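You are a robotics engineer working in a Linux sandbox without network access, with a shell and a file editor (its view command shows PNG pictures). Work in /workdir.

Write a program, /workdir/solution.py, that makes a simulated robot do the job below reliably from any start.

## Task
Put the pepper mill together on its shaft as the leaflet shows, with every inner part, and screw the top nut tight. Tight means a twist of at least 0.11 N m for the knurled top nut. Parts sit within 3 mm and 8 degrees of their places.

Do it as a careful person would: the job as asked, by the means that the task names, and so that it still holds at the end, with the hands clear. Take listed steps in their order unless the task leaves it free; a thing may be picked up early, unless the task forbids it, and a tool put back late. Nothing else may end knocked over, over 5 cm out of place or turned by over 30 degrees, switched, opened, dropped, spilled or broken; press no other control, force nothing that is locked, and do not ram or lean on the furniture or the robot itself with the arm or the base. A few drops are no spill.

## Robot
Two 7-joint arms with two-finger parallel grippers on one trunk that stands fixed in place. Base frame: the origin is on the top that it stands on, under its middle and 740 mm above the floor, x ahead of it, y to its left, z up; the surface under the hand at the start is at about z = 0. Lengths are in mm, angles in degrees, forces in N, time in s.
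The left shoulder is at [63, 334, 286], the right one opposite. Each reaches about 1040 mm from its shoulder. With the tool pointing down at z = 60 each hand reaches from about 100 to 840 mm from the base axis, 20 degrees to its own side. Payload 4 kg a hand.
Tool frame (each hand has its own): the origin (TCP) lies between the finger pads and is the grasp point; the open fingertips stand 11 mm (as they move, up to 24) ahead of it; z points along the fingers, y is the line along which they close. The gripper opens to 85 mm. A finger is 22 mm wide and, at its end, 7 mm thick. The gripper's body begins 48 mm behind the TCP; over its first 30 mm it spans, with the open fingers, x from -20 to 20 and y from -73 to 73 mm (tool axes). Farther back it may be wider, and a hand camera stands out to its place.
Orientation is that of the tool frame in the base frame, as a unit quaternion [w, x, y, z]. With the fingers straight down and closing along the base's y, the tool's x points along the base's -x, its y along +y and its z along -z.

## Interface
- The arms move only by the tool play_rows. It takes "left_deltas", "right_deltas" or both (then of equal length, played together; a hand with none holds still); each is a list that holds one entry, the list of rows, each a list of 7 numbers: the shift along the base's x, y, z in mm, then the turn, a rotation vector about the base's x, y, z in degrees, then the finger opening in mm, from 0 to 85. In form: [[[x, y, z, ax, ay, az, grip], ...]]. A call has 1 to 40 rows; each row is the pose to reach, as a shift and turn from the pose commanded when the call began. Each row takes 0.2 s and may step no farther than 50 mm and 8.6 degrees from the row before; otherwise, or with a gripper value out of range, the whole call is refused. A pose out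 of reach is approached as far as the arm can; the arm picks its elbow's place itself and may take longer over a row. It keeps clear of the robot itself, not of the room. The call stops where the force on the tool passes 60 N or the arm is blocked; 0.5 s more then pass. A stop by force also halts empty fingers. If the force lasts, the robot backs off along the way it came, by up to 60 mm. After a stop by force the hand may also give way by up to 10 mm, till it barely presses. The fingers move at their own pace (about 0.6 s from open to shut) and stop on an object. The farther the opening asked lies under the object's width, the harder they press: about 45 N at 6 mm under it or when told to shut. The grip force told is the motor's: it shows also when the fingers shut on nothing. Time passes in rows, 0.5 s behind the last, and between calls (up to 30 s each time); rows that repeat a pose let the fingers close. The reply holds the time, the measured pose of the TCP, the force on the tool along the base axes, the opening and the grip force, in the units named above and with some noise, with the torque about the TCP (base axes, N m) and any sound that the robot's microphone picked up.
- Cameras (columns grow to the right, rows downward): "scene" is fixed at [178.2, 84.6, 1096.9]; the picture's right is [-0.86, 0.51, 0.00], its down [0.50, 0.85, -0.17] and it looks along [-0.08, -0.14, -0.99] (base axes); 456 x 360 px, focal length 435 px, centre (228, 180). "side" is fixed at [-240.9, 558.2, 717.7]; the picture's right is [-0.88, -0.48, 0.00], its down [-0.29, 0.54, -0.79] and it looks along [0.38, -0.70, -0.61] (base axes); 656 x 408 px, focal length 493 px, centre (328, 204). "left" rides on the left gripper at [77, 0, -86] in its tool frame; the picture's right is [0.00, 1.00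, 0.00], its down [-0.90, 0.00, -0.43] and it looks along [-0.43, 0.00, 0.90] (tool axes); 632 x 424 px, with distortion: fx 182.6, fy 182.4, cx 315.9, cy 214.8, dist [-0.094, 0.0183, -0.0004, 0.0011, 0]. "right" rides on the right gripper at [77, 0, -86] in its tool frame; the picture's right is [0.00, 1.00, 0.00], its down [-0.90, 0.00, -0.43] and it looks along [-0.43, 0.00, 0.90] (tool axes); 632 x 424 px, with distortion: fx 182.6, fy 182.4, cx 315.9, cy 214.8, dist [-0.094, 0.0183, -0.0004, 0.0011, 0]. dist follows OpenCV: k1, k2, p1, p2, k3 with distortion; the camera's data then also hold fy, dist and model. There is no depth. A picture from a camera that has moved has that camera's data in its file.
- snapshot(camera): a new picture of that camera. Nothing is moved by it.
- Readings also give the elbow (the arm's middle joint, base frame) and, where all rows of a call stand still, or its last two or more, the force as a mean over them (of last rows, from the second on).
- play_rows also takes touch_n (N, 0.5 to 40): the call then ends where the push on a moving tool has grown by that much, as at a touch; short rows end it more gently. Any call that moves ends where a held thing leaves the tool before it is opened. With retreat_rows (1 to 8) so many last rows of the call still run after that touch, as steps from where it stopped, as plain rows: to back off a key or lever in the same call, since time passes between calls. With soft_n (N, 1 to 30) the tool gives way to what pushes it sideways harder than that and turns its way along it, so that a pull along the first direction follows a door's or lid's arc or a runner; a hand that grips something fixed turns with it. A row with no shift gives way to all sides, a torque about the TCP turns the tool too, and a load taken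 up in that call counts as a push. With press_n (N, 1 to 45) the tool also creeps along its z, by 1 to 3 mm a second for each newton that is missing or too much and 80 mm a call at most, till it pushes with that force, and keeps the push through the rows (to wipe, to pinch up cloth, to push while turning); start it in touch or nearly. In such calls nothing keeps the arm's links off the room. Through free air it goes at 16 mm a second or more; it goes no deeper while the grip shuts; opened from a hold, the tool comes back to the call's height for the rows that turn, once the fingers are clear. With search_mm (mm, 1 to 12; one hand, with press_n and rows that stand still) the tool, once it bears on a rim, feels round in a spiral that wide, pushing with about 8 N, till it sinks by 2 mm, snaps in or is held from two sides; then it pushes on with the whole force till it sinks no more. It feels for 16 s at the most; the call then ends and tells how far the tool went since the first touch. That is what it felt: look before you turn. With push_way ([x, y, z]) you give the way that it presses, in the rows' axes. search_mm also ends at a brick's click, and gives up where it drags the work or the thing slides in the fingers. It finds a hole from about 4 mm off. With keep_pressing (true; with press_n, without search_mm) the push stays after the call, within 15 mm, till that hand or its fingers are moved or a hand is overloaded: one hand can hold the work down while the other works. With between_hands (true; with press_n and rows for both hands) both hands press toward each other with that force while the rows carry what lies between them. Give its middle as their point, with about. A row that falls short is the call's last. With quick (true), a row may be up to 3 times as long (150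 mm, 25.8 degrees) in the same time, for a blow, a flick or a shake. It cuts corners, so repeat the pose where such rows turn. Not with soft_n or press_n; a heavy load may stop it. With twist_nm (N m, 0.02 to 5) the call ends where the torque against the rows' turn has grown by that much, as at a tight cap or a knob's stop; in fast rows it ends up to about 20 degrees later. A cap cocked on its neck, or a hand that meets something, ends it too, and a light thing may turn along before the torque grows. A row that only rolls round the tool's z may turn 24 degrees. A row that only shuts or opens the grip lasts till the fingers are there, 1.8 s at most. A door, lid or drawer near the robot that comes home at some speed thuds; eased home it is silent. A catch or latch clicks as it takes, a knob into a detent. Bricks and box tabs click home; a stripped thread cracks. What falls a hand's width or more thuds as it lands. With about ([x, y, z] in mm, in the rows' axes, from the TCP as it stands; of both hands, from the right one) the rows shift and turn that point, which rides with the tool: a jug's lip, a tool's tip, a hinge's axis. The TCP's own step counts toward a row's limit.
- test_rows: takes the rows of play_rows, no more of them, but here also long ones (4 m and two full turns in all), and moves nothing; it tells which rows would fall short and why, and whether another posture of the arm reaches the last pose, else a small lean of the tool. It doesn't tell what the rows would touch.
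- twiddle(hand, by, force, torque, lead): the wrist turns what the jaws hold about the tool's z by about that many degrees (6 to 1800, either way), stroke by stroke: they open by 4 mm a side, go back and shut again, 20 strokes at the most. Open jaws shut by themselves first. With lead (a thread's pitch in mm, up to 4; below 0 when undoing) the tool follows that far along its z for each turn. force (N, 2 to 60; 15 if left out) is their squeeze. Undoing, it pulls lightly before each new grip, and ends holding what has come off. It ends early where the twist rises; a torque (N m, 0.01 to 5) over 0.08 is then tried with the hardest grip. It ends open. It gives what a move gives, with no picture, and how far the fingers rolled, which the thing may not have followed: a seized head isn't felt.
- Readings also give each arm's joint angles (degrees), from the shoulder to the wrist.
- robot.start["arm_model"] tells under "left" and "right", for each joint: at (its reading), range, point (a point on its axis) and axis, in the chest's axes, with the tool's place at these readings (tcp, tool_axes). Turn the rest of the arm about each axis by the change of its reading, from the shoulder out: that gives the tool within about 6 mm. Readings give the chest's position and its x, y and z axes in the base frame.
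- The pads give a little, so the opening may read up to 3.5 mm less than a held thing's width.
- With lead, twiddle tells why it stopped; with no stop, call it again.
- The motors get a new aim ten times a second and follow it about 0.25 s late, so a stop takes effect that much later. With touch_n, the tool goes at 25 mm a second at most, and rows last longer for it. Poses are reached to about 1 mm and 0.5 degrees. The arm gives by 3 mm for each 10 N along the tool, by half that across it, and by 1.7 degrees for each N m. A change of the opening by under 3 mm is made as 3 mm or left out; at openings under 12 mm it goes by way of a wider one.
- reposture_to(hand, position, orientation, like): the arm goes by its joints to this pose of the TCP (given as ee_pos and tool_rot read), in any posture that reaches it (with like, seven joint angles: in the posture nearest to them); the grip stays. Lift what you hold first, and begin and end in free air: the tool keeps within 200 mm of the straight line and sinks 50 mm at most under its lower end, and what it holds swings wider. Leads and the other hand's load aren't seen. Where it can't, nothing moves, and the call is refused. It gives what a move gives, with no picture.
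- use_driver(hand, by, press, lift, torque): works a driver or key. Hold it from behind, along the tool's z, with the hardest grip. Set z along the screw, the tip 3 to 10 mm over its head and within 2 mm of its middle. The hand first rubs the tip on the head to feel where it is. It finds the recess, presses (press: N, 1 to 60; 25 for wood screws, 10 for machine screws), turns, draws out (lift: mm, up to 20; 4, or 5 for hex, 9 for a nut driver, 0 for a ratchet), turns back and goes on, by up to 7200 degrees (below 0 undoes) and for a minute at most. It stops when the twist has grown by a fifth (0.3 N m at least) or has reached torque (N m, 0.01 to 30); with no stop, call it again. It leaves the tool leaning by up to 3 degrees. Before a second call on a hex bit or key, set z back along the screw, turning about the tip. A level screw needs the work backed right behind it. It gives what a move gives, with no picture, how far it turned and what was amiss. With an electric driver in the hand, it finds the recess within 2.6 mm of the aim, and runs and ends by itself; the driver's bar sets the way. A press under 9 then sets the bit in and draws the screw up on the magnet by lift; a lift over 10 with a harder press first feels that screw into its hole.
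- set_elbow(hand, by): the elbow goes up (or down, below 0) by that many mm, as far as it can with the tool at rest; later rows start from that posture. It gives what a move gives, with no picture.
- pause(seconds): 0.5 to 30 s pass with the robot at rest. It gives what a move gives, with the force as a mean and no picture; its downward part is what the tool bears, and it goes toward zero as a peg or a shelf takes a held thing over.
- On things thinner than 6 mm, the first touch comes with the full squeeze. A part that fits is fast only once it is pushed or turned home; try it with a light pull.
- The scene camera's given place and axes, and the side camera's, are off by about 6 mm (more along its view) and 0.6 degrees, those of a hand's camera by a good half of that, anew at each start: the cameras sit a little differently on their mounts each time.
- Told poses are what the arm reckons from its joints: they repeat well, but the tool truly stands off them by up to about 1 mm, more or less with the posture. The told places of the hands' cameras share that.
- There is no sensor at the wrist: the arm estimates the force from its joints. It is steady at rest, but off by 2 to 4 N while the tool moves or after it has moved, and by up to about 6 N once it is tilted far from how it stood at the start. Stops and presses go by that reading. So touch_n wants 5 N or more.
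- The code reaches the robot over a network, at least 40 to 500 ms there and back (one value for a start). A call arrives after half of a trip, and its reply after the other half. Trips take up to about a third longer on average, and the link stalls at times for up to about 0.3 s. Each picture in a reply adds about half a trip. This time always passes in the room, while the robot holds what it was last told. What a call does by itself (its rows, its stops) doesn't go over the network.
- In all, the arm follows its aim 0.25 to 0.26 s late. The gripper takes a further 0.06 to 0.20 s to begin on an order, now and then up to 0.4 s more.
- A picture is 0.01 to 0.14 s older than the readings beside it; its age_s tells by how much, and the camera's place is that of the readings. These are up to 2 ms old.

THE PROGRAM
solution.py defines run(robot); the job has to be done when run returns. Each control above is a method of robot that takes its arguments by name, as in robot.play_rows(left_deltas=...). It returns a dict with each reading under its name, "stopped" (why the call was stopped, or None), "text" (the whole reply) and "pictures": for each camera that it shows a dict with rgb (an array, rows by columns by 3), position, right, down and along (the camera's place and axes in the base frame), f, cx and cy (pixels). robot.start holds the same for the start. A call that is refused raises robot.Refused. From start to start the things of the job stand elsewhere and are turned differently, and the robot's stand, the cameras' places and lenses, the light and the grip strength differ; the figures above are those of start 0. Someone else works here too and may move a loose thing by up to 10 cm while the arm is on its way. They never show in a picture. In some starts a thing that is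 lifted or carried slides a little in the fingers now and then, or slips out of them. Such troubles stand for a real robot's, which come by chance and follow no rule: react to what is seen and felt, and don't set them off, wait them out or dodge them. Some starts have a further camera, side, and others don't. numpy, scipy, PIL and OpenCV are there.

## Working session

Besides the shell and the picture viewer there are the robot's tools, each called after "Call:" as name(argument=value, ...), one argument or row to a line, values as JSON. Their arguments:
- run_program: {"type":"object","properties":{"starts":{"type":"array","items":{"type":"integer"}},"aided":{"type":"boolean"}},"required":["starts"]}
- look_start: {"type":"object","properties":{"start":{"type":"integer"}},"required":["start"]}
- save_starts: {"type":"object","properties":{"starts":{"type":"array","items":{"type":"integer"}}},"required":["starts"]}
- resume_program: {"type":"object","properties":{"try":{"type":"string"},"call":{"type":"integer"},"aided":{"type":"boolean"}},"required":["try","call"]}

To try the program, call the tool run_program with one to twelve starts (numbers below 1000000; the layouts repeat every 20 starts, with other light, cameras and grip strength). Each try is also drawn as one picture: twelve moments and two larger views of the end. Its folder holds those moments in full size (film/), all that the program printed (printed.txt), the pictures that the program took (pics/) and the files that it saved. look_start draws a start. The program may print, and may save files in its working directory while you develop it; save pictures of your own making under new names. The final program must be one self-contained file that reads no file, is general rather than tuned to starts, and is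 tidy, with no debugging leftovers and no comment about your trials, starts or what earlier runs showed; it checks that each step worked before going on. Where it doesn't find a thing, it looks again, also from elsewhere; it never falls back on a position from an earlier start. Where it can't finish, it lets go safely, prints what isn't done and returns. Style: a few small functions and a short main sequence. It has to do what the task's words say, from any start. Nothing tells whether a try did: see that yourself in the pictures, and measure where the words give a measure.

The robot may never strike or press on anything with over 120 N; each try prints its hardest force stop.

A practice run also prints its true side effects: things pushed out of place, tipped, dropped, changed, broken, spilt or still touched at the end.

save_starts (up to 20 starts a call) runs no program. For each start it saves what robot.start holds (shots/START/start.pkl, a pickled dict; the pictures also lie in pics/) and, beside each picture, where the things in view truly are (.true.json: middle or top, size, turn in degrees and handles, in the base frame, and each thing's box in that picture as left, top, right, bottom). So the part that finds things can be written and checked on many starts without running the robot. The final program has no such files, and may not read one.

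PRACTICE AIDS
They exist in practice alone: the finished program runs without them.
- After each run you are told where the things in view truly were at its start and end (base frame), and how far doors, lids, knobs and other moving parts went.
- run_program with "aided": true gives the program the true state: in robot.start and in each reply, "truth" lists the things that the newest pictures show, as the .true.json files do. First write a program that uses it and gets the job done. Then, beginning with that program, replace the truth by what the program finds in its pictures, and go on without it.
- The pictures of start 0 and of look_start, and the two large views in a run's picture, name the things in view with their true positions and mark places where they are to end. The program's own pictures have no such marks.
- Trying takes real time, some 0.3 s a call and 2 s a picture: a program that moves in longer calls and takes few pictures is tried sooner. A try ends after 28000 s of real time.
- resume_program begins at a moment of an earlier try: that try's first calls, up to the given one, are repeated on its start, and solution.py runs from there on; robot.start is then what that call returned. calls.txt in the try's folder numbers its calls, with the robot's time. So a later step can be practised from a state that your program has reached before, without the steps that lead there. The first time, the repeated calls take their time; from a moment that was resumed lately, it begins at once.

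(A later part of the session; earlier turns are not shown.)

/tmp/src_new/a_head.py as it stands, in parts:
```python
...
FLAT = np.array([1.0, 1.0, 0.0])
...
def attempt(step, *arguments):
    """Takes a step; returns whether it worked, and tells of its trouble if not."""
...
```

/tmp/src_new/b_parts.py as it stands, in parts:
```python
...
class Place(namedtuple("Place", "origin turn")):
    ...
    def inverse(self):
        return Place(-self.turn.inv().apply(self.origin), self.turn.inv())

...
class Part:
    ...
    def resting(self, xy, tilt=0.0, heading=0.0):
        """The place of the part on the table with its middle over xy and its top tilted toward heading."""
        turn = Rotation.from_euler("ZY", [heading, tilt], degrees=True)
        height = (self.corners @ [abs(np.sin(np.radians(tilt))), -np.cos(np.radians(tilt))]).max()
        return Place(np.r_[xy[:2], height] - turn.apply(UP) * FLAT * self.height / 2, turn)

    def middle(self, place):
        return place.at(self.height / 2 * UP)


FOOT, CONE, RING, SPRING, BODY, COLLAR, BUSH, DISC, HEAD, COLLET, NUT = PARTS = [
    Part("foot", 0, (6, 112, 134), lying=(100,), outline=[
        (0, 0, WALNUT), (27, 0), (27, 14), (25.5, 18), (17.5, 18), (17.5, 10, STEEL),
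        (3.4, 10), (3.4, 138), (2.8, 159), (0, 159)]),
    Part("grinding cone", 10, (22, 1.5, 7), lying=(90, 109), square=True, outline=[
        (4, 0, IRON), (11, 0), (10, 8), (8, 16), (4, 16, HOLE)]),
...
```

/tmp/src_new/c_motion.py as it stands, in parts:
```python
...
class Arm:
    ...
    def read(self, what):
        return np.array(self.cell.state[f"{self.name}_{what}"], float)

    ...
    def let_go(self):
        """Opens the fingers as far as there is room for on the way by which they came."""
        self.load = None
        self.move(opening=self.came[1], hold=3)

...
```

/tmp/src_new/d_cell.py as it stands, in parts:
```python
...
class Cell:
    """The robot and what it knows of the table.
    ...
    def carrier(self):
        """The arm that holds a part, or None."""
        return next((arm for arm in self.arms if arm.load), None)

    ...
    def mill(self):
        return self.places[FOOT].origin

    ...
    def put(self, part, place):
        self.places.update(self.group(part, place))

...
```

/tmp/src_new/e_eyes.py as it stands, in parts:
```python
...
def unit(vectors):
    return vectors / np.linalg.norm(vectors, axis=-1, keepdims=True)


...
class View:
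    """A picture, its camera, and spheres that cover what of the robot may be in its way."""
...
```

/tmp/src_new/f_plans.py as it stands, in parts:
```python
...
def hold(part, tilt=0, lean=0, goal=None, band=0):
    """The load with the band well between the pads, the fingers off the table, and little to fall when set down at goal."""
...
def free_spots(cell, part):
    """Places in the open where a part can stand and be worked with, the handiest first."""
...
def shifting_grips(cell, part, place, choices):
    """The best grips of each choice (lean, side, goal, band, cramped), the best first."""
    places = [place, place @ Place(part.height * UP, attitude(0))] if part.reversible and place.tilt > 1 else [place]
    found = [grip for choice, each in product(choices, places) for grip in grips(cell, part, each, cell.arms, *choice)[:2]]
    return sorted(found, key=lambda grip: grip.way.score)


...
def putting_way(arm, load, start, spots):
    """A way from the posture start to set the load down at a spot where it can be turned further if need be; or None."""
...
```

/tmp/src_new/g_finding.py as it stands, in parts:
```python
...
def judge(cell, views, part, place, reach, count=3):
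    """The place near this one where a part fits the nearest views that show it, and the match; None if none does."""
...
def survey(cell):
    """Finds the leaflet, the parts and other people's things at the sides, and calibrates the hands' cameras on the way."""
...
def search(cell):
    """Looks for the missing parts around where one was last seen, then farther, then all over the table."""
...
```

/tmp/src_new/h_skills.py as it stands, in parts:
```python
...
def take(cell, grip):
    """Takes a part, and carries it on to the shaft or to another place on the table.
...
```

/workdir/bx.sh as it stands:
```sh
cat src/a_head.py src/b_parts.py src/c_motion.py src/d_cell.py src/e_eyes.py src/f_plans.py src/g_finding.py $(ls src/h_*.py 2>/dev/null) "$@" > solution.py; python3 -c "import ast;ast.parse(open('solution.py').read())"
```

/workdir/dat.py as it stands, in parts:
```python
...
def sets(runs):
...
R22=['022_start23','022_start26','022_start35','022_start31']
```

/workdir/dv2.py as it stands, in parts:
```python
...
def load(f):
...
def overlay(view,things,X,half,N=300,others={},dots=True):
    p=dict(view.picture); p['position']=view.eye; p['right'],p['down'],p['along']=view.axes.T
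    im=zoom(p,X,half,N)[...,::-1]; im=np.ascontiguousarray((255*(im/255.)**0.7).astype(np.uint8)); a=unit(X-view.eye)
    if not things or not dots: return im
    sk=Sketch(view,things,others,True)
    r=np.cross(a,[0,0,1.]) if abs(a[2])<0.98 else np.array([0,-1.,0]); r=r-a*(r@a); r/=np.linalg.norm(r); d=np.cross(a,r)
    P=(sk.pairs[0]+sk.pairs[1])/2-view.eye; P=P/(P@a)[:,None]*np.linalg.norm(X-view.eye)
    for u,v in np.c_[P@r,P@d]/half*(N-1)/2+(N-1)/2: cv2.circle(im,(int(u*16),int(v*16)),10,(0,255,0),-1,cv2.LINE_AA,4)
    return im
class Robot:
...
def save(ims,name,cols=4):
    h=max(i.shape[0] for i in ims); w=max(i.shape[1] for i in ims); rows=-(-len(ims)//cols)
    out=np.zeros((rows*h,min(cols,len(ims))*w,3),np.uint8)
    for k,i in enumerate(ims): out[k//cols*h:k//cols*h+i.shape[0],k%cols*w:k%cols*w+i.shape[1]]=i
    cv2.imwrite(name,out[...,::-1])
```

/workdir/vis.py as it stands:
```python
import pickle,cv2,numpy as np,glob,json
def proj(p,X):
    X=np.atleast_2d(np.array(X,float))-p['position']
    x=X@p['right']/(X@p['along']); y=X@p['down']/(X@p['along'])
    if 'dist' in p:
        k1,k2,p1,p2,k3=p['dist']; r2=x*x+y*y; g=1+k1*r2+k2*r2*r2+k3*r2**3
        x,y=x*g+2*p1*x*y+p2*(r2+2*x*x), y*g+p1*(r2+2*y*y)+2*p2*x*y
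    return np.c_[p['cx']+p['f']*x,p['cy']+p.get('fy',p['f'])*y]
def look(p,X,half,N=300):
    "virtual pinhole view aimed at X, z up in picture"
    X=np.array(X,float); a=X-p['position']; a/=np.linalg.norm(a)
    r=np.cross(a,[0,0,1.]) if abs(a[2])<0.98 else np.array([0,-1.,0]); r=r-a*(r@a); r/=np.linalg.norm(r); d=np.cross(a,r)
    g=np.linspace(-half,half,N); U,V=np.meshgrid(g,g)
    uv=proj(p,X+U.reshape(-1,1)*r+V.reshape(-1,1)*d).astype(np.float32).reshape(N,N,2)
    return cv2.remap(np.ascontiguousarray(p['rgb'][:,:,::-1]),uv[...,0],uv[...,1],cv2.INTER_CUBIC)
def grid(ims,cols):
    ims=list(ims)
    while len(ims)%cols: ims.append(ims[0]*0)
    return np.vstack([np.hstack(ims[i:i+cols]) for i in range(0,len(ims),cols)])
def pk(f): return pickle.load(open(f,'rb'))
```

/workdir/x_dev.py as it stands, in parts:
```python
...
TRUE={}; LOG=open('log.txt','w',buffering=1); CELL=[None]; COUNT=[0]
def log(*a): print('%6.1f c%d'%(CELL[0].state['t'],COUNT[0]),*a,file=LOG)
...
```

View /workdir/runs/051_start119/film.png

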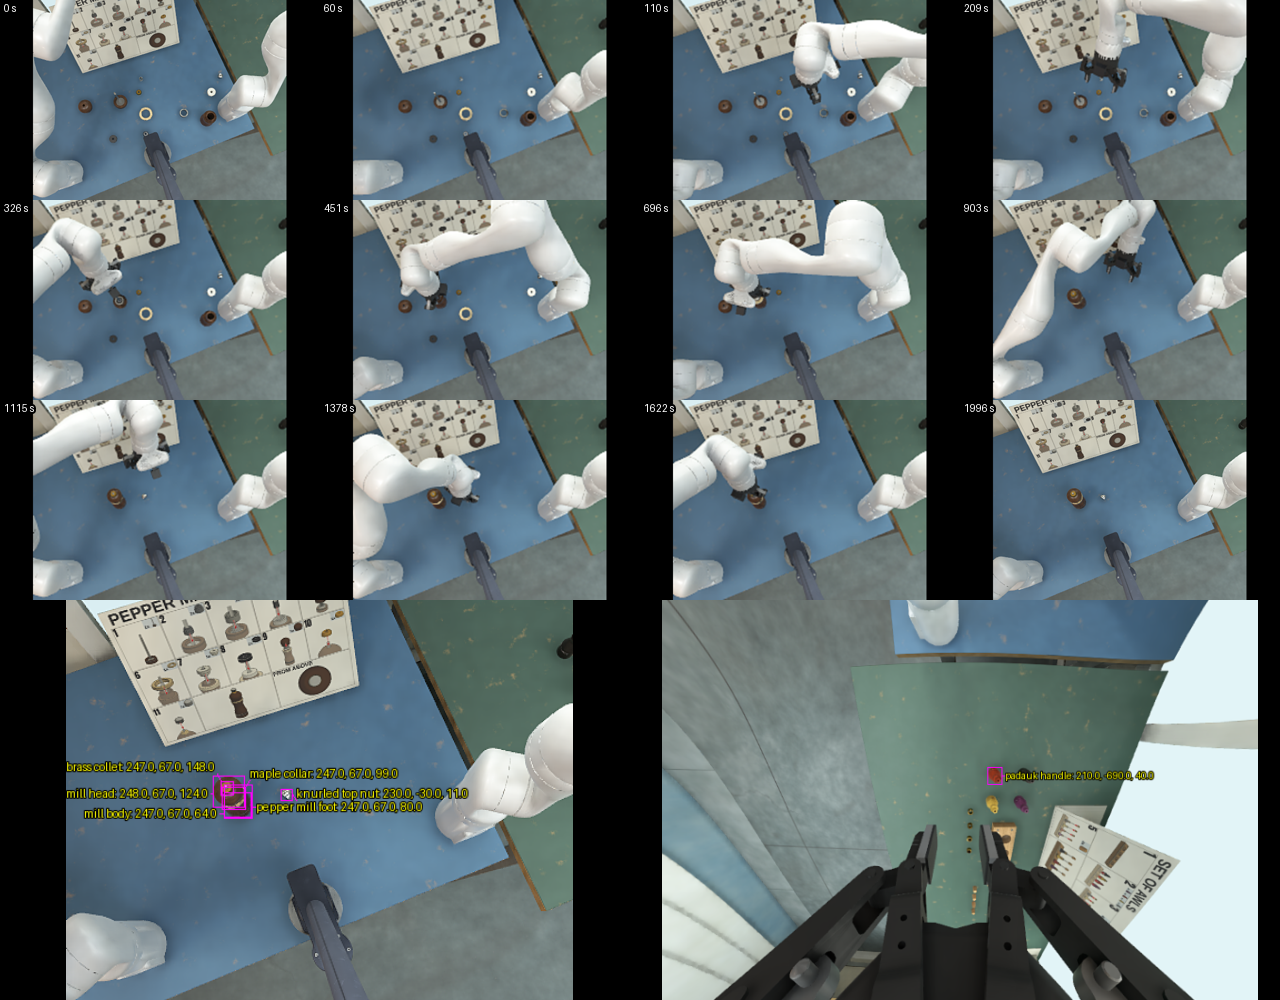

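```bash
cd /workdir && cat > nv3.py <<'E'
from dv2 import *
import json
from PIL import Image
ims=[]
d='runs/051_start119/pics/'
for f in sorted(glob.glob(d+'*_left.json')+glob.glob(d+'*_right.json')):
    n=int(os.path.basename(f)[:3])
    if n<385: continue
    j=json.load(open(f)); p=np.array(j['position'])
    if p[2]<75:
        j={k:np.array(v) if isinstance(v,list) else v for k,v in j.items()}; j['rgb']=np.array(Image.open(f[:-4]+'png').convert('RGB'))
        a=j['along']; X=p+a*(9-p[2])/a[2]; 
        h=np.array([a[0],a[1],0]); 
        im=j['rgb'][100:330,200:430]; im=np.ascontiguousarray((255*(im/255.)**0.7).astype(np.uint8)); im=cv2.resize(im,(210,210)); cv2.putText(im,'%d %d,%d'%(n,p[0],p[1]),(3,14),0,0.45,(255,255,0)); ims.append(im)
print(len(ims)); save(ims[:36],'a.png',6)
E
python3 nv3.py
```

```text
20
```

View /workdir/a.png

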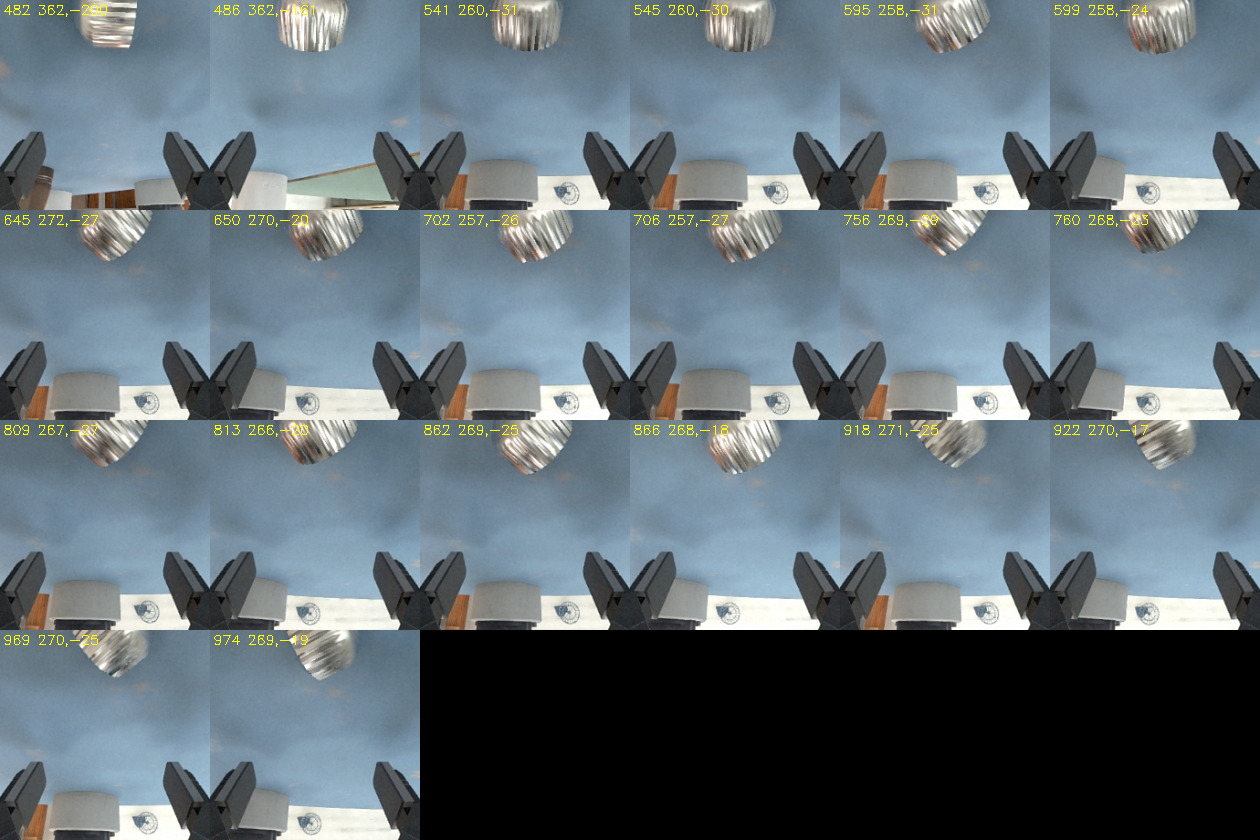

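```bash
cd /workdir && cat dat.py; cat > nv3.py <<'E'
from dv2 import *
import json
from PIL import Image
ims=[]
d='runs/051_start119/pics/'
c=Cell(Robot(119)); c.fallen={NUT}
for f in sorted(glob.glob(d+'*_left.json')+glob.glob(d+'*_right.json')):
    n=int(os.path.basename(f)[:3])
    if n<385: continue
    j=json.load(open(f)); p=np.array(j['position'])
    if p[2]<75 and n in(482,486,541,595,645,702,756,809,862,918,922,969):
        j={k:np.array(v) if isinstance(v,list) else v for k,v in j.items()}; j['rgb']=np.array(Image.open(f[:-4]+'png').convert('RGB'))
        v=View(j,np.array([[0,0,-999.,1]])); a=j['along']; X=p*FLAT+unit(a*FLAT)*27
        S={}
        for t in (0,180,90,149):
            b=max(((judge(c,[v],NUT,NUT.resting(X,t,h),8),h) for h in (range(0,360,20) if t%180 else [0])),key=lambda x:x[0][1].score if x[0][1] else -1e9); S[t]=b
        print(n,{t:(round(b[0][1].quality,2),round(b[0][1].score),b[1]) for t,b in S.items()})
        for t in (0,90):
            pl=S[t][0][0]; im=overlay(v,{NUT:pl},NUT.middle(S[90][0][0]),20,N=210); cv2.putText(im,'%d t%d'%(n,t),(3,14),0,0.45,(255,255,0)); ims.append(im)
save(ims[:36],'a.png',6)
E
python3 nv3.py
```

```text
from dv2 import *
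import re
def sets(runs):
    out=[]
    for run in runs:
        fs=sorted(glob.glob(f'runs/{run}/v*_views.pkl')); last=0
        for l in open(f'runs/{run}/log.txt'):
            m=re.match(r' *([\d.]+) c\d+ DATA \[(\w+) true \[([^\]]*)\] z\S+ tilt (\d+) yaw (\S+?)( old)?\](?: axis (.*))?',l)
            if m:
                t=float(m[1]); part=[p for p in PARTS if p.name.endswith(m[2])][0]
                F=[f for f in fs if last<int(os.path.basename(f)[1:5])<=t][-3:]; last=t
                if not m[6]: out.append((run,t,part,np.array(m[3].split(),float),int(m[4]),m[7] and np.array(eval(m[7])),F))
    return out
R22=['022_start23','022_start26','022_start35','022_start31']
482 {0: (np.float64(1.54), 6392, 0), 180: (np.float64(1.39), 6672, 0), 90: (np.float64(1.57), 6356, 220), 149: (np.float64(1.8), 8838, 60)}
486 {0: (np.float64(2.4), 9867, 0), 180: (np.float64(2.37), 10774, 0), 90: (np.float64(2.07), 7969, 320), 149: (np.float64(2.53), 11498, 220)}
541 {0: (np.float64(2.55), 10206, 0), 180: (np.float64(2.45), 10789, 0), 90: (np.float64(2.04), 7884, 300), 149: (np.float64(2.53), 10958, 160)}
595 {0: (np.float64(2.3), 9387, 0), 180: (np.float64(2.1), 9447, 0), 90: (np.float64(2.01), 8120, 300), 149: (np.float64(2.16), 9557, 200)}
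645 {0: (np.float64(2.04), 8256, 0), 180: (np.float64(1.84), 8182, 0), 90: (np.float64(1.69), 7144, 320), 149: (np.float64(1.95), 9217, 240)}
702 {0: (np.float64(2.24), 9063, 0), 180: (np.float64(2.18), 9695, 0), 90: (np.float64(1.95), 7782, 300), 149: (np.float64(2.23), 9769, 160)}
756 {0: (np.float64(2.09), 8968, 0), 180: (np.float64(1.74), 8390, 0), 90: (np.float64(1.64), 7249, 320), 149: (np.float64(1.94), 9206, 200)}
809 {0: (np.float64(2.08), 9057, 0), 180: (np.float64(1.82), 8901, 0), 90: (np.float64(1.73), 7310, 80), 149: (np.float64(1.98), 9602, 220)}
862 {0: (np.float64(2.09), 8691, 0), 180: (np.float64(1.89), 8688, 0), 90: (np.float64(1.89), 7958, 300), 149: (np.float64(2.09), 9574, 220)}
918 {0: (np.float64(2.44), 10344, 0), 180: (np.float64(2.16), 10286, 0), 90: (np.float64(2.01), 8261, 280), 149: (np.float64(2.14), 10158, 240)}
922 {0: (np.float64(2.11), 8894, 0), 180: (np.float64(1.81), 8439, 0), 90: (np.float64(1.91), 7766, 300), 149: (np.float64(1.94), 9083, 260)}
969 {0: (np.float64(2.45), 10350, 0), 180: (np.float64(2.09), 9942, 0), 90: (np.float64(2.07), 8745, 300), 149: (np.float64(2.26), 10673, 140)}
```

View /workdir/a.png

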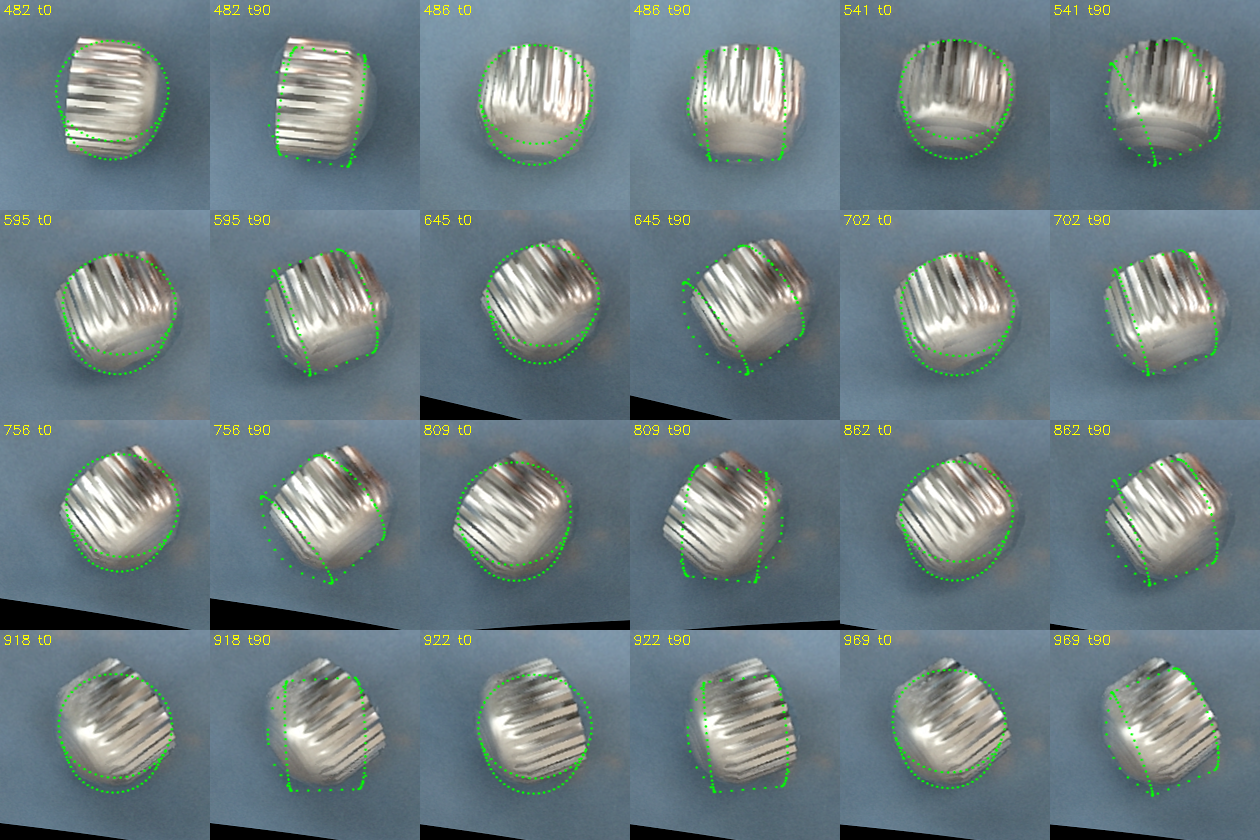

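```bash
cd /workdir && cat > slips.py <<'E'
import re,glob,numpy as np
for d in sorted(glob.glob('runs/0[2-5]*_start*')):
    try: L=[l for l in open(d+'/log.txt').read().split('\n') if 'reposture' not in l]
    except: continue
    if d[5:8] in('038','039'): continue
    for i,l in enumerate(L):
        m=re.search(r'TROUBLE in (\w+) : the (.*) slipped',l)
        if m:
            nm=m[2].split()[-1]
            tk=[x for x in L[:i] if ' take ' in x and 'TROUBLE' not in x][-1:]; g=[x for x in L[:i] if 'grasp' in x][-1:]
            how=[x.split('carry')[1] for x in L[max(0,i-6):i] if 'carry' in x]
            s=[x for x in L[i:i+4] if 'search' in x][:1]; f=[x for x in L[i:i+40] if f'[{nm} true' in x and ('found' in x or 'examine' in x)][:1] or [x for x in L[-14:] if f'[{nm} true' in x]
            try:
                tr=np.array(re.search(r'\] \[(.*?)\]',s[0])[1].split(),float); mm=re.search(nm+r' true \[(.*?)\] z\S+ tilt (\d+)',f[0]); to=np.array(mm[1].split(),float)
                at=np.array(re.search(r'at \[(.*?)\]',tk[0])[1].split(),float)
                print(d[5:],nm,'dt %.1f'%(float(l.split()[0])-float(g[0].split()[0])),'from pick %.0f'%np.hypot(*(tr-at)[:2]),'z %.0f'%tr[2],'went %.0f'%np.hypot(*(to-tr)[:2]),'FLOOR' if to[2]<-50 else '','tilt',mm[2],how[-1:],'old' if 'old' in f[0] else '')
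            except Exception as e: print(d[5:],nm,'?')
E
python3 slips.py; python3 - <<'E'
import sys; sys.path.insert(0,'/workdir')
from dat import *
import collections
print(collections.Counter((s[2].name,s[4]) for s in sets(R22)))
E
```

```text
020_start1 ring dt 1.9 from pick 0 z 0 went 1  tilt 0 [] 
020_start1 spring dt 4.0 from pick 101 z 0 went 433  tilt 89 [] 
020_start7 collet dt 6.0 from pick 291 z 0 went 27  tilt 0 [] 
022_start23 collet ?
023_start24 collet dt 7.3 from pick 86 z 215 went 164  tilt 0 [] 
024_start1 cone dt 1.8 from pick 17 z 108 went 49  tilt 0 [] 
024_start1 body dt 1.8 from pick 1 z 98 went 384 FLOOR tilt 92 [] 
024_start7 ring dt 2.4 from pick 1 z 134 went 51  tilt 180 [] 
024_start7 ring dt 5.5 from pick 131 z 207 went 55  tilt 180 [] 
024_start7 bush dt 1.7 from pick 17 z 90 went 52  tilt 0 [] 
031_start23 disc dt 7.6 from pick 115 z 52 went 4  tilt 90 [] 
032_start14 collar dt 2.8 from pick 1 z 163 went 7  tilt 0 [] 
032_start14 head dt 4.1 from pick 145 z 194 went 124  tilt 0 [] 
032_start8 cone dt 1.4 from pick 50 z 78 went 12  tilt 0 [] 
033_start11 nut dt 5.9 from pick 291 z 185 went 298  tilt 90 [] 
033_start17 disc dt 2.0 from pick 2 z 111 went 4  tilt 0 [] 
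033_start17 disc dt 4.2 from pick 23 z 190 went 4  tilt 180 [] 
033_start8 collar dt 4.1 from pick 73 z 199 went 52  tilt 180 [] 
034_start40 collar dt 4.1 from pick 57 z 204 went 19  tilt 0 [] 
034_start43 ring dt 2.3 from pick 0 z 156 went 8  tilt 0 [] 
034_start43 collar dt 5.3 from pick 142 z 189 went 141  tilt 0 [] old
034_start44 collet dt 4.8 from pick 51 z 192 went 51  tilt 0 [] old
034_start44 collet dt 2.8 from pick 35 z 195 went 3  tilt 180 [] 
034_start44 collet dt 11.4 from pick 301 z 294 went 300  tilt 180 [] old
034_start50 ring dt 4.8 from pick 122 z 199 went 50  tilt 180 [] 
034_start50 ring dt 2.0 from pick 18 z 148 went 27  tilt 180 [] 
034_start50 collet dt 5.1 from pick 190 z 201 went 45  tilt 180 [] 
034_start53 bush dt 5.3 from pick 185 z 188 went 186  tilt 0 [] old
034_start53 bush dt 5.0 from pick 88 z 186 went 138  tilt 0 [] old
036_start43 spring dt 1.3 from pick 29 z 28 went 11  tilt 0 [' from level 3'] 
036_start44 ring dt 4.0 from pick 85 z 144 went 28  tilt 0 [' from level 3'] 
036_start44 head dt 5.8 from pick 365 z 175 went 422  tilt 180 [' from level 2'] 
037_start44 collet dt 2.0 from pick 1 z 40 went 3  tilt 0 [' from level 3'] 
037_start72 ring dt 3.0 from pick 0 z 156 went 9  tilt 0 [' from level 0'] 
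040_start81 cone dt 5.3 from pick 121 z 76 went 52  tilt 0 [' from level 2'] 
040_start81 ring dt 6.9 from pick 169 z 194 went 170  tilt 0 [' from level 1'] old
040_start81 spring dt 4.9 from pick 117 z 75 went 66  tilt 90 [' from level 2'] 
040_start81 body dt 5.5 from pick 57 z 152 went 272  tilt 92 [' from level 2'] 
040_start81 head dt 4.6 from pick 49 z 49 went 31  tilt 0 [' from level 3'] 
040_start82 foot dt 5.3 from pick 219 z 52 went 88  tilt 19 [' from level 3'] 
040_start82 cone dt 5.6 from pick 92 z 172 went 65  tilt 180 [' from level 3'] 
040_start87 body dt 5.4 from pick 159 z 124 went 71  tilt 0 [' from level 3'] 
040_start87 disc dt 8.1 from pick 116 z 194 went 115  tilt 0 [' by route'] old
040_start87 disc dt 17.6 from pick 82 z 212 went 124  tilt 0 [' by route'] 
040_start87 head dt 6.3 from pick 112 z 191 went 1122 FLOOR tilt 0 [' from level 0'] 
040_start89 ring dt 6.0 from pick 167 z 178 went 56  tilt 0 [' from level 1'] 
040_start89 body dt 5.0 from pick 95 z 150 went 127  tilt 92 [' from level 3'] 
040_start89 collar dt 7.2 from pick 280 z 188 went 80  tilt 0 [' from level 1'] 
040_start89 bush dt 5.1 from pick 147 z 124 went 116  tilt 180 [' from level 3'] 
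040_start89 collet dt 6.0 from pick 170 z 172 went 170  tilt 0 [' from level 1'] old
040_start90 cone dt 5.9 from pick 208 z 159 went 27  tilt 90 [' from level 3'] 
040_start90 ring dt 5.5 from pick 233 z 80 went 66  tilt 0 [' from level 2'] 
040_start90 body dt 6.8 from pick 403 z 176 went 329  tilt 94 [' from level 3'] 
040_start90 foot dt 7.1 from pick 269 z 140 went 82  tilt 99 [' by route'] 
040_start90 collet dt 4.4 from pick 93 z 76 went 93  tilt 0 [' from level 2'] old
040_start91 spring dt 5.7 from pick 78 z 187 went 103  tilt 0 [' from level 0'] 
040_start91 body dt 5.8 from pick 222 z 128 went 79  tilt 0 [' from level 3'] 
040_start91 head dt 6.6 from pick 163 z 171 went 62  tilt 0 [' from level 1'] 
042_start92 ring dt 4.8 from pick 78 z 191 went 45  tilt 0 [' from level 0'] 
042_start96 body dt 2.4 from pick 1 z 69 went 78  tilt 92 [' from level 2'] 
042_start99 bush dt 3.4 from pick 245 z 52 went 57  tilt 180 [' from level 3'] 
Counter({('collet', 0): 4, ('drive disc', 0): 4, ('grinding ring', 0): 3, ('grinding ring', 90): 3, ('grinding ring', 180): 3, ('drive disc', 90): 2, ('collar', 0): 2, ('collar', 90): 2, ('top nut', 0): 2, ('collar', 180): 1, ('grinding cone', 0): 1, ('guide bush', 0): 1, ('guide bush', 90): 1, ('guide bush', 180): 1})
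```

View /workdir/runs/051_start116/film.png

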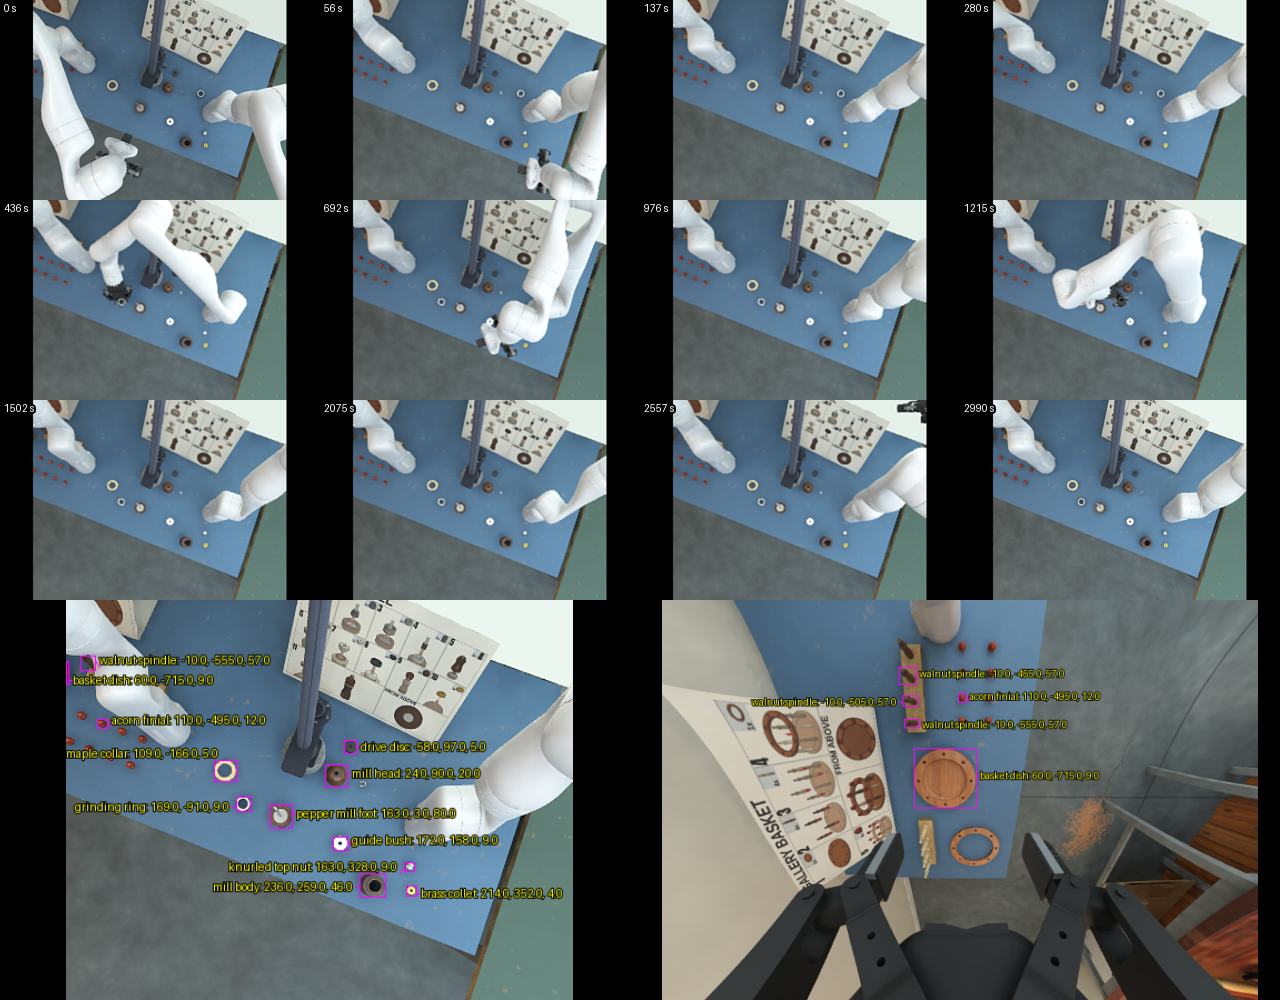

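```bash
cd /workdir && python3 - <<'E'
import glob,json,os,numpy as np
d='runs/051_start116/pics/'
for f in sorted(glob.glob(d+'*_left.json')+glob.glob(d+'*_right.json'))[:64]:
    j=json.load(open(f)); print(os.path.basename(f)[:-5],np.round(j['position']).astype(int).tolist(),end='; ')
E
echo; sed -n '38,75p' runs/051_start116/calls.txt | tr '\n' ';'
```

```text
000_left [315, 490, 433]; 000_right [297, 51, 410]; 012_left [290, 60, 300]; 015_left [136, 31, 380]; 020_left [1, 141, 301]; 024_left [191, 190, 301]; 028_left [300, 310, 301]; 032_left [191, 440, 310]; 037_right [290, -60, 301]; 040_right [136, -30, 380]; 045_right [0, -140, 300]; 049_right [191, -189, 300]; 053_right [300, -311, 301]; 057_right [190, -440, 310]; 064_left [-149, 166, 253]; 066_left [-141, 153, 97]; 078_left [161, -24, 310]; 081_left [161, -124, 310]; 088_right [220, 317, 62]; 092_right [220, 316, 62]; 096_right [199, 105, 310]; 1002_left [-165, 283, 143]; 1005_left [-145, 353, 310]; 1007_left [-153, 249, 311]; 100_left [-12, -37, 390]; 1010_left [62, 82, 77]; 1014_left [67, 88, 78]; 1018_left [-150, 492, 310]; 1024_left [-342, 352, 450]; 1026_left [-275, 124, 311]; 1028_left [-28, 110, 310]; 1034_right [217, 323, 62]; 1038_right [217, 323, 62]; 103_left [117, -183, 310]; 1044_left [291, 60, 300]; 1047_left [136, 30, 380]; 1050_left [1, 141, 301]; 1053_left [192, 192, 299]; 1056_left [300, 311, 300]; 1058_left [191, 441, 325]; 1062_right [291, -61, 300]; 1065_right [136, -30, 380]; 1068_right [1, -139, 301]; 1071_right [191, -189, 301]; 1074_right [300, -310, 300]; 1077_right [190, -440, 310]; 107_left [275, -242, 310]; 115_right [220, 322, 62]; 119_right [220, 322, 62]; 126_left [291, 60, 301]; 129_left [135, 31, 380]; 133_left [1, 141, 301]; 137_left [190, 190, 301]; 140_left [301, 312, 301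]; 143_left [190, 441, 311]; 148_right [289, -60, 301]; 152_right [136, -30, 380]; 155_right [0, -140, 300]; 158_right [190, -190, 301]; 162_right [300, -310, 300]; 164_right [191, -440, 310]; 170_left [-152, 260, 102]; 174_left [-165, 282, 143]; 179_left [-111, 142, 251]; 
38 102.8 s play_rows;39 104.0 s play_rows;40 104.1 s snapshot;41 106.4 s play_rows;42 109.3 s reposture_to;43 109.3 s snapshot;44 136.7 s play_rows;45 145.1 s play_rows;46 148.7 s reposture_to;47 149.9 s play_rows;48 150.0 s snapshot;49 152.5 s play_rows;50 152.6 s snapshot;51 154.0 s play_rows;52 155.2 s play_rows;53 156.4 s play_rows;54 157.6 s play_rows;55 159.3 s play_rows;56 161.3 s play_rows;57 164.2 s play_rows;58 169.2 s play_rows;59 171.9 s play_rows;60 172.0 s snapshot;61 173.8 s play_rows;62 173.8 s snapshot;63 184.0 s play_rows;64 192.7 s play_rows;65 194.6 s play_rows;66 197.3 s play_rows;67 197.3 s snapshot;68 199.7 s play_rows;69 200.9 s play_rows;70 203.3 s play_rows;71 203.3 s snapshot;72 206.4 s play_rows;73 210.0 s play_rows;74 210.1 s snapshot;75 217.7 s play_rows;
```

```bash
cd /workdir
cat > x11.py <<'E'

def true_place(cell,hint):
    t=TRUE[NUT]; tilt=min((0,90,149,180),key=lambda a:abs(a-t['tilt']))
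    h=min((t['yaw']+90,t['yaw']-90),key=lambda h:-np.cos(np.radians(h-hint)))
    return NUT.resting(np.array(t['centre'],float),tilt,h if tilt%180 else 0)
def run(robot):
    cell=Cell(robot); survey(cell); rnd=np.random.default_rng(int(abs(cell.mill[0])*100)); place=cell.places[NUT]; cell.troubles=3
    for k in range(9):
        try:
            tilt=round(place.tilt); cell.put(NUT,place); spots=free_spots(cell,NUT); found=None
            goals={0:[90,90,90],90:[149,180,149,0,90],149:[90,90,180],180:[90,149]}[tilt]
            for goal in [goals[rnd.integers(len(goals))],90,tilt]:
                ch=[(lean,side,goal,0) for lean in (0,15,30,50,60,-15,-30,-40) for side in (1,-1) if -41<=lean+side*(goal-tilt)<=61]
                for g in shifting_grips(cell,NUT,place,ch)[:8]:
                    if on:=putting_way(g.way.arm,g.load,g.way.postures[0],spots): found=g._replace(onward=on); break
                if found: break
            if not found: log('no grip'); return
            cell.fallen.add(NUT); take(cell,found); hint=cell.trail.heading
        except Trouble as e:
            log('T',e); hint=place.heading; cell.places.pop(NUT,None)
            if cell.carrier: cell.carrier.let_go()
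        cell.fallen.add(NUT); t0=cell.state['t']; attempt(search,cell)
        got=cell.places.get(NUT); place=true_place(cell,hint)
        log('DATA',int(t0),TRUE[NUT]['tilt'],round(place.tilt),round(place.heading),'hint',round(hint),'got',got and (round(got.tilt),round(got.heading)),TRUE[NUT])
E
sh bx.sh x_dev.py x11.py; grep -n "def check\|def test" fake.py; python3 -c "
from dv2 import *
for lean,side,t,g in ((50,1,0,90),(50,-1,0,90),(-40,1,0,90),(0,1,90,149),(50,-1,90,149),(-30,1,90,180),(50,-1,90,180)):
    l=hold(NUT,side*t,lean,side*g,0); print(lean,side,t,g,l and l.flaw, l and (180-(NUT.resting([0,0],side*g)@l.place.inverse()).tilt))"
```

```text
50 1 0 90 3.7182005849948783 139.99999999999997
50 -1 0 90 6.076017797595128 40.0
-40 1 0 90 8.006191736116767 49.99999999999994
0 1 90 149 0.045 59.0
50 -1 90 149 0.2753125 8.999999999999972
-30 1 90 180 0.33934523809523504 60.000000000000014
50 -1 90 180 1.2942163577801817 40.0
```

```bash
cd /workdir && cp solution.py old/dev_x11.py && sh bx.sh && cmp solution.py old/final2.py; wc -l solution.py src/*; cat bx.sh; ls
```

```text
  1591 solution.py
    50 src/a_head.py
   113 src/b_parts.py
   363 src/c_motion.py
   104 src/d_cell.py
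   201 src/e_eyes.py
   184 src/f_plans.py
   247 src/g_finding.py
   329 src/h_skills.py
  3182 total
cat src/a_head.py src/b_parts.py src/c_motion.py src/d_cell.py src/e_eyes.py src/f_plans.py src/g_finding.py $(ls src/h_*.py 2>/dev/null) "$@" > solution.py; python3 -c "import ast;ast.parse(open('solution.py').read())"
a.png
att.py
build_exp.sh
bx.sh
c1.py
c2.py
cal0.py
dat.py
dsc.py
dv.py
dv2.py
e3.py
e4.py
e5.py
e6.py
ed.py
ev.py
exp1.py
exp2.py
fake.py
fitc.py
fm.py
kin0.py
lab.py
lg.sh
lib0.py
mc.py
mc1.txt
mc2.txt
mc3.py
mc4.py
mk.py
mkres.py
ml.py
mock.py
mont.py
nutst.py
nv.py
nv2.py
nv3.py
old
p0.txt
p1.txt
p2.txt
p3.txt
pics
plan20.py
rc.py
runs
s16.txt
s3.txt
set.pkl
set2.pkl
shots
slips.py
sm.sh
smoke.py
solution.py
src
start0
t.py
tb.sh
tr.py
v
vis.py
x1.py
x10.py
x11.py
x2.py
x3.py
x4.py
x5.py
x6.py
x7.py
x8.py
x9.py
x_dev.py
x_drop.py
x_nut.py
x_off.py
x_tight.py
x_truth.py
xr.py
```

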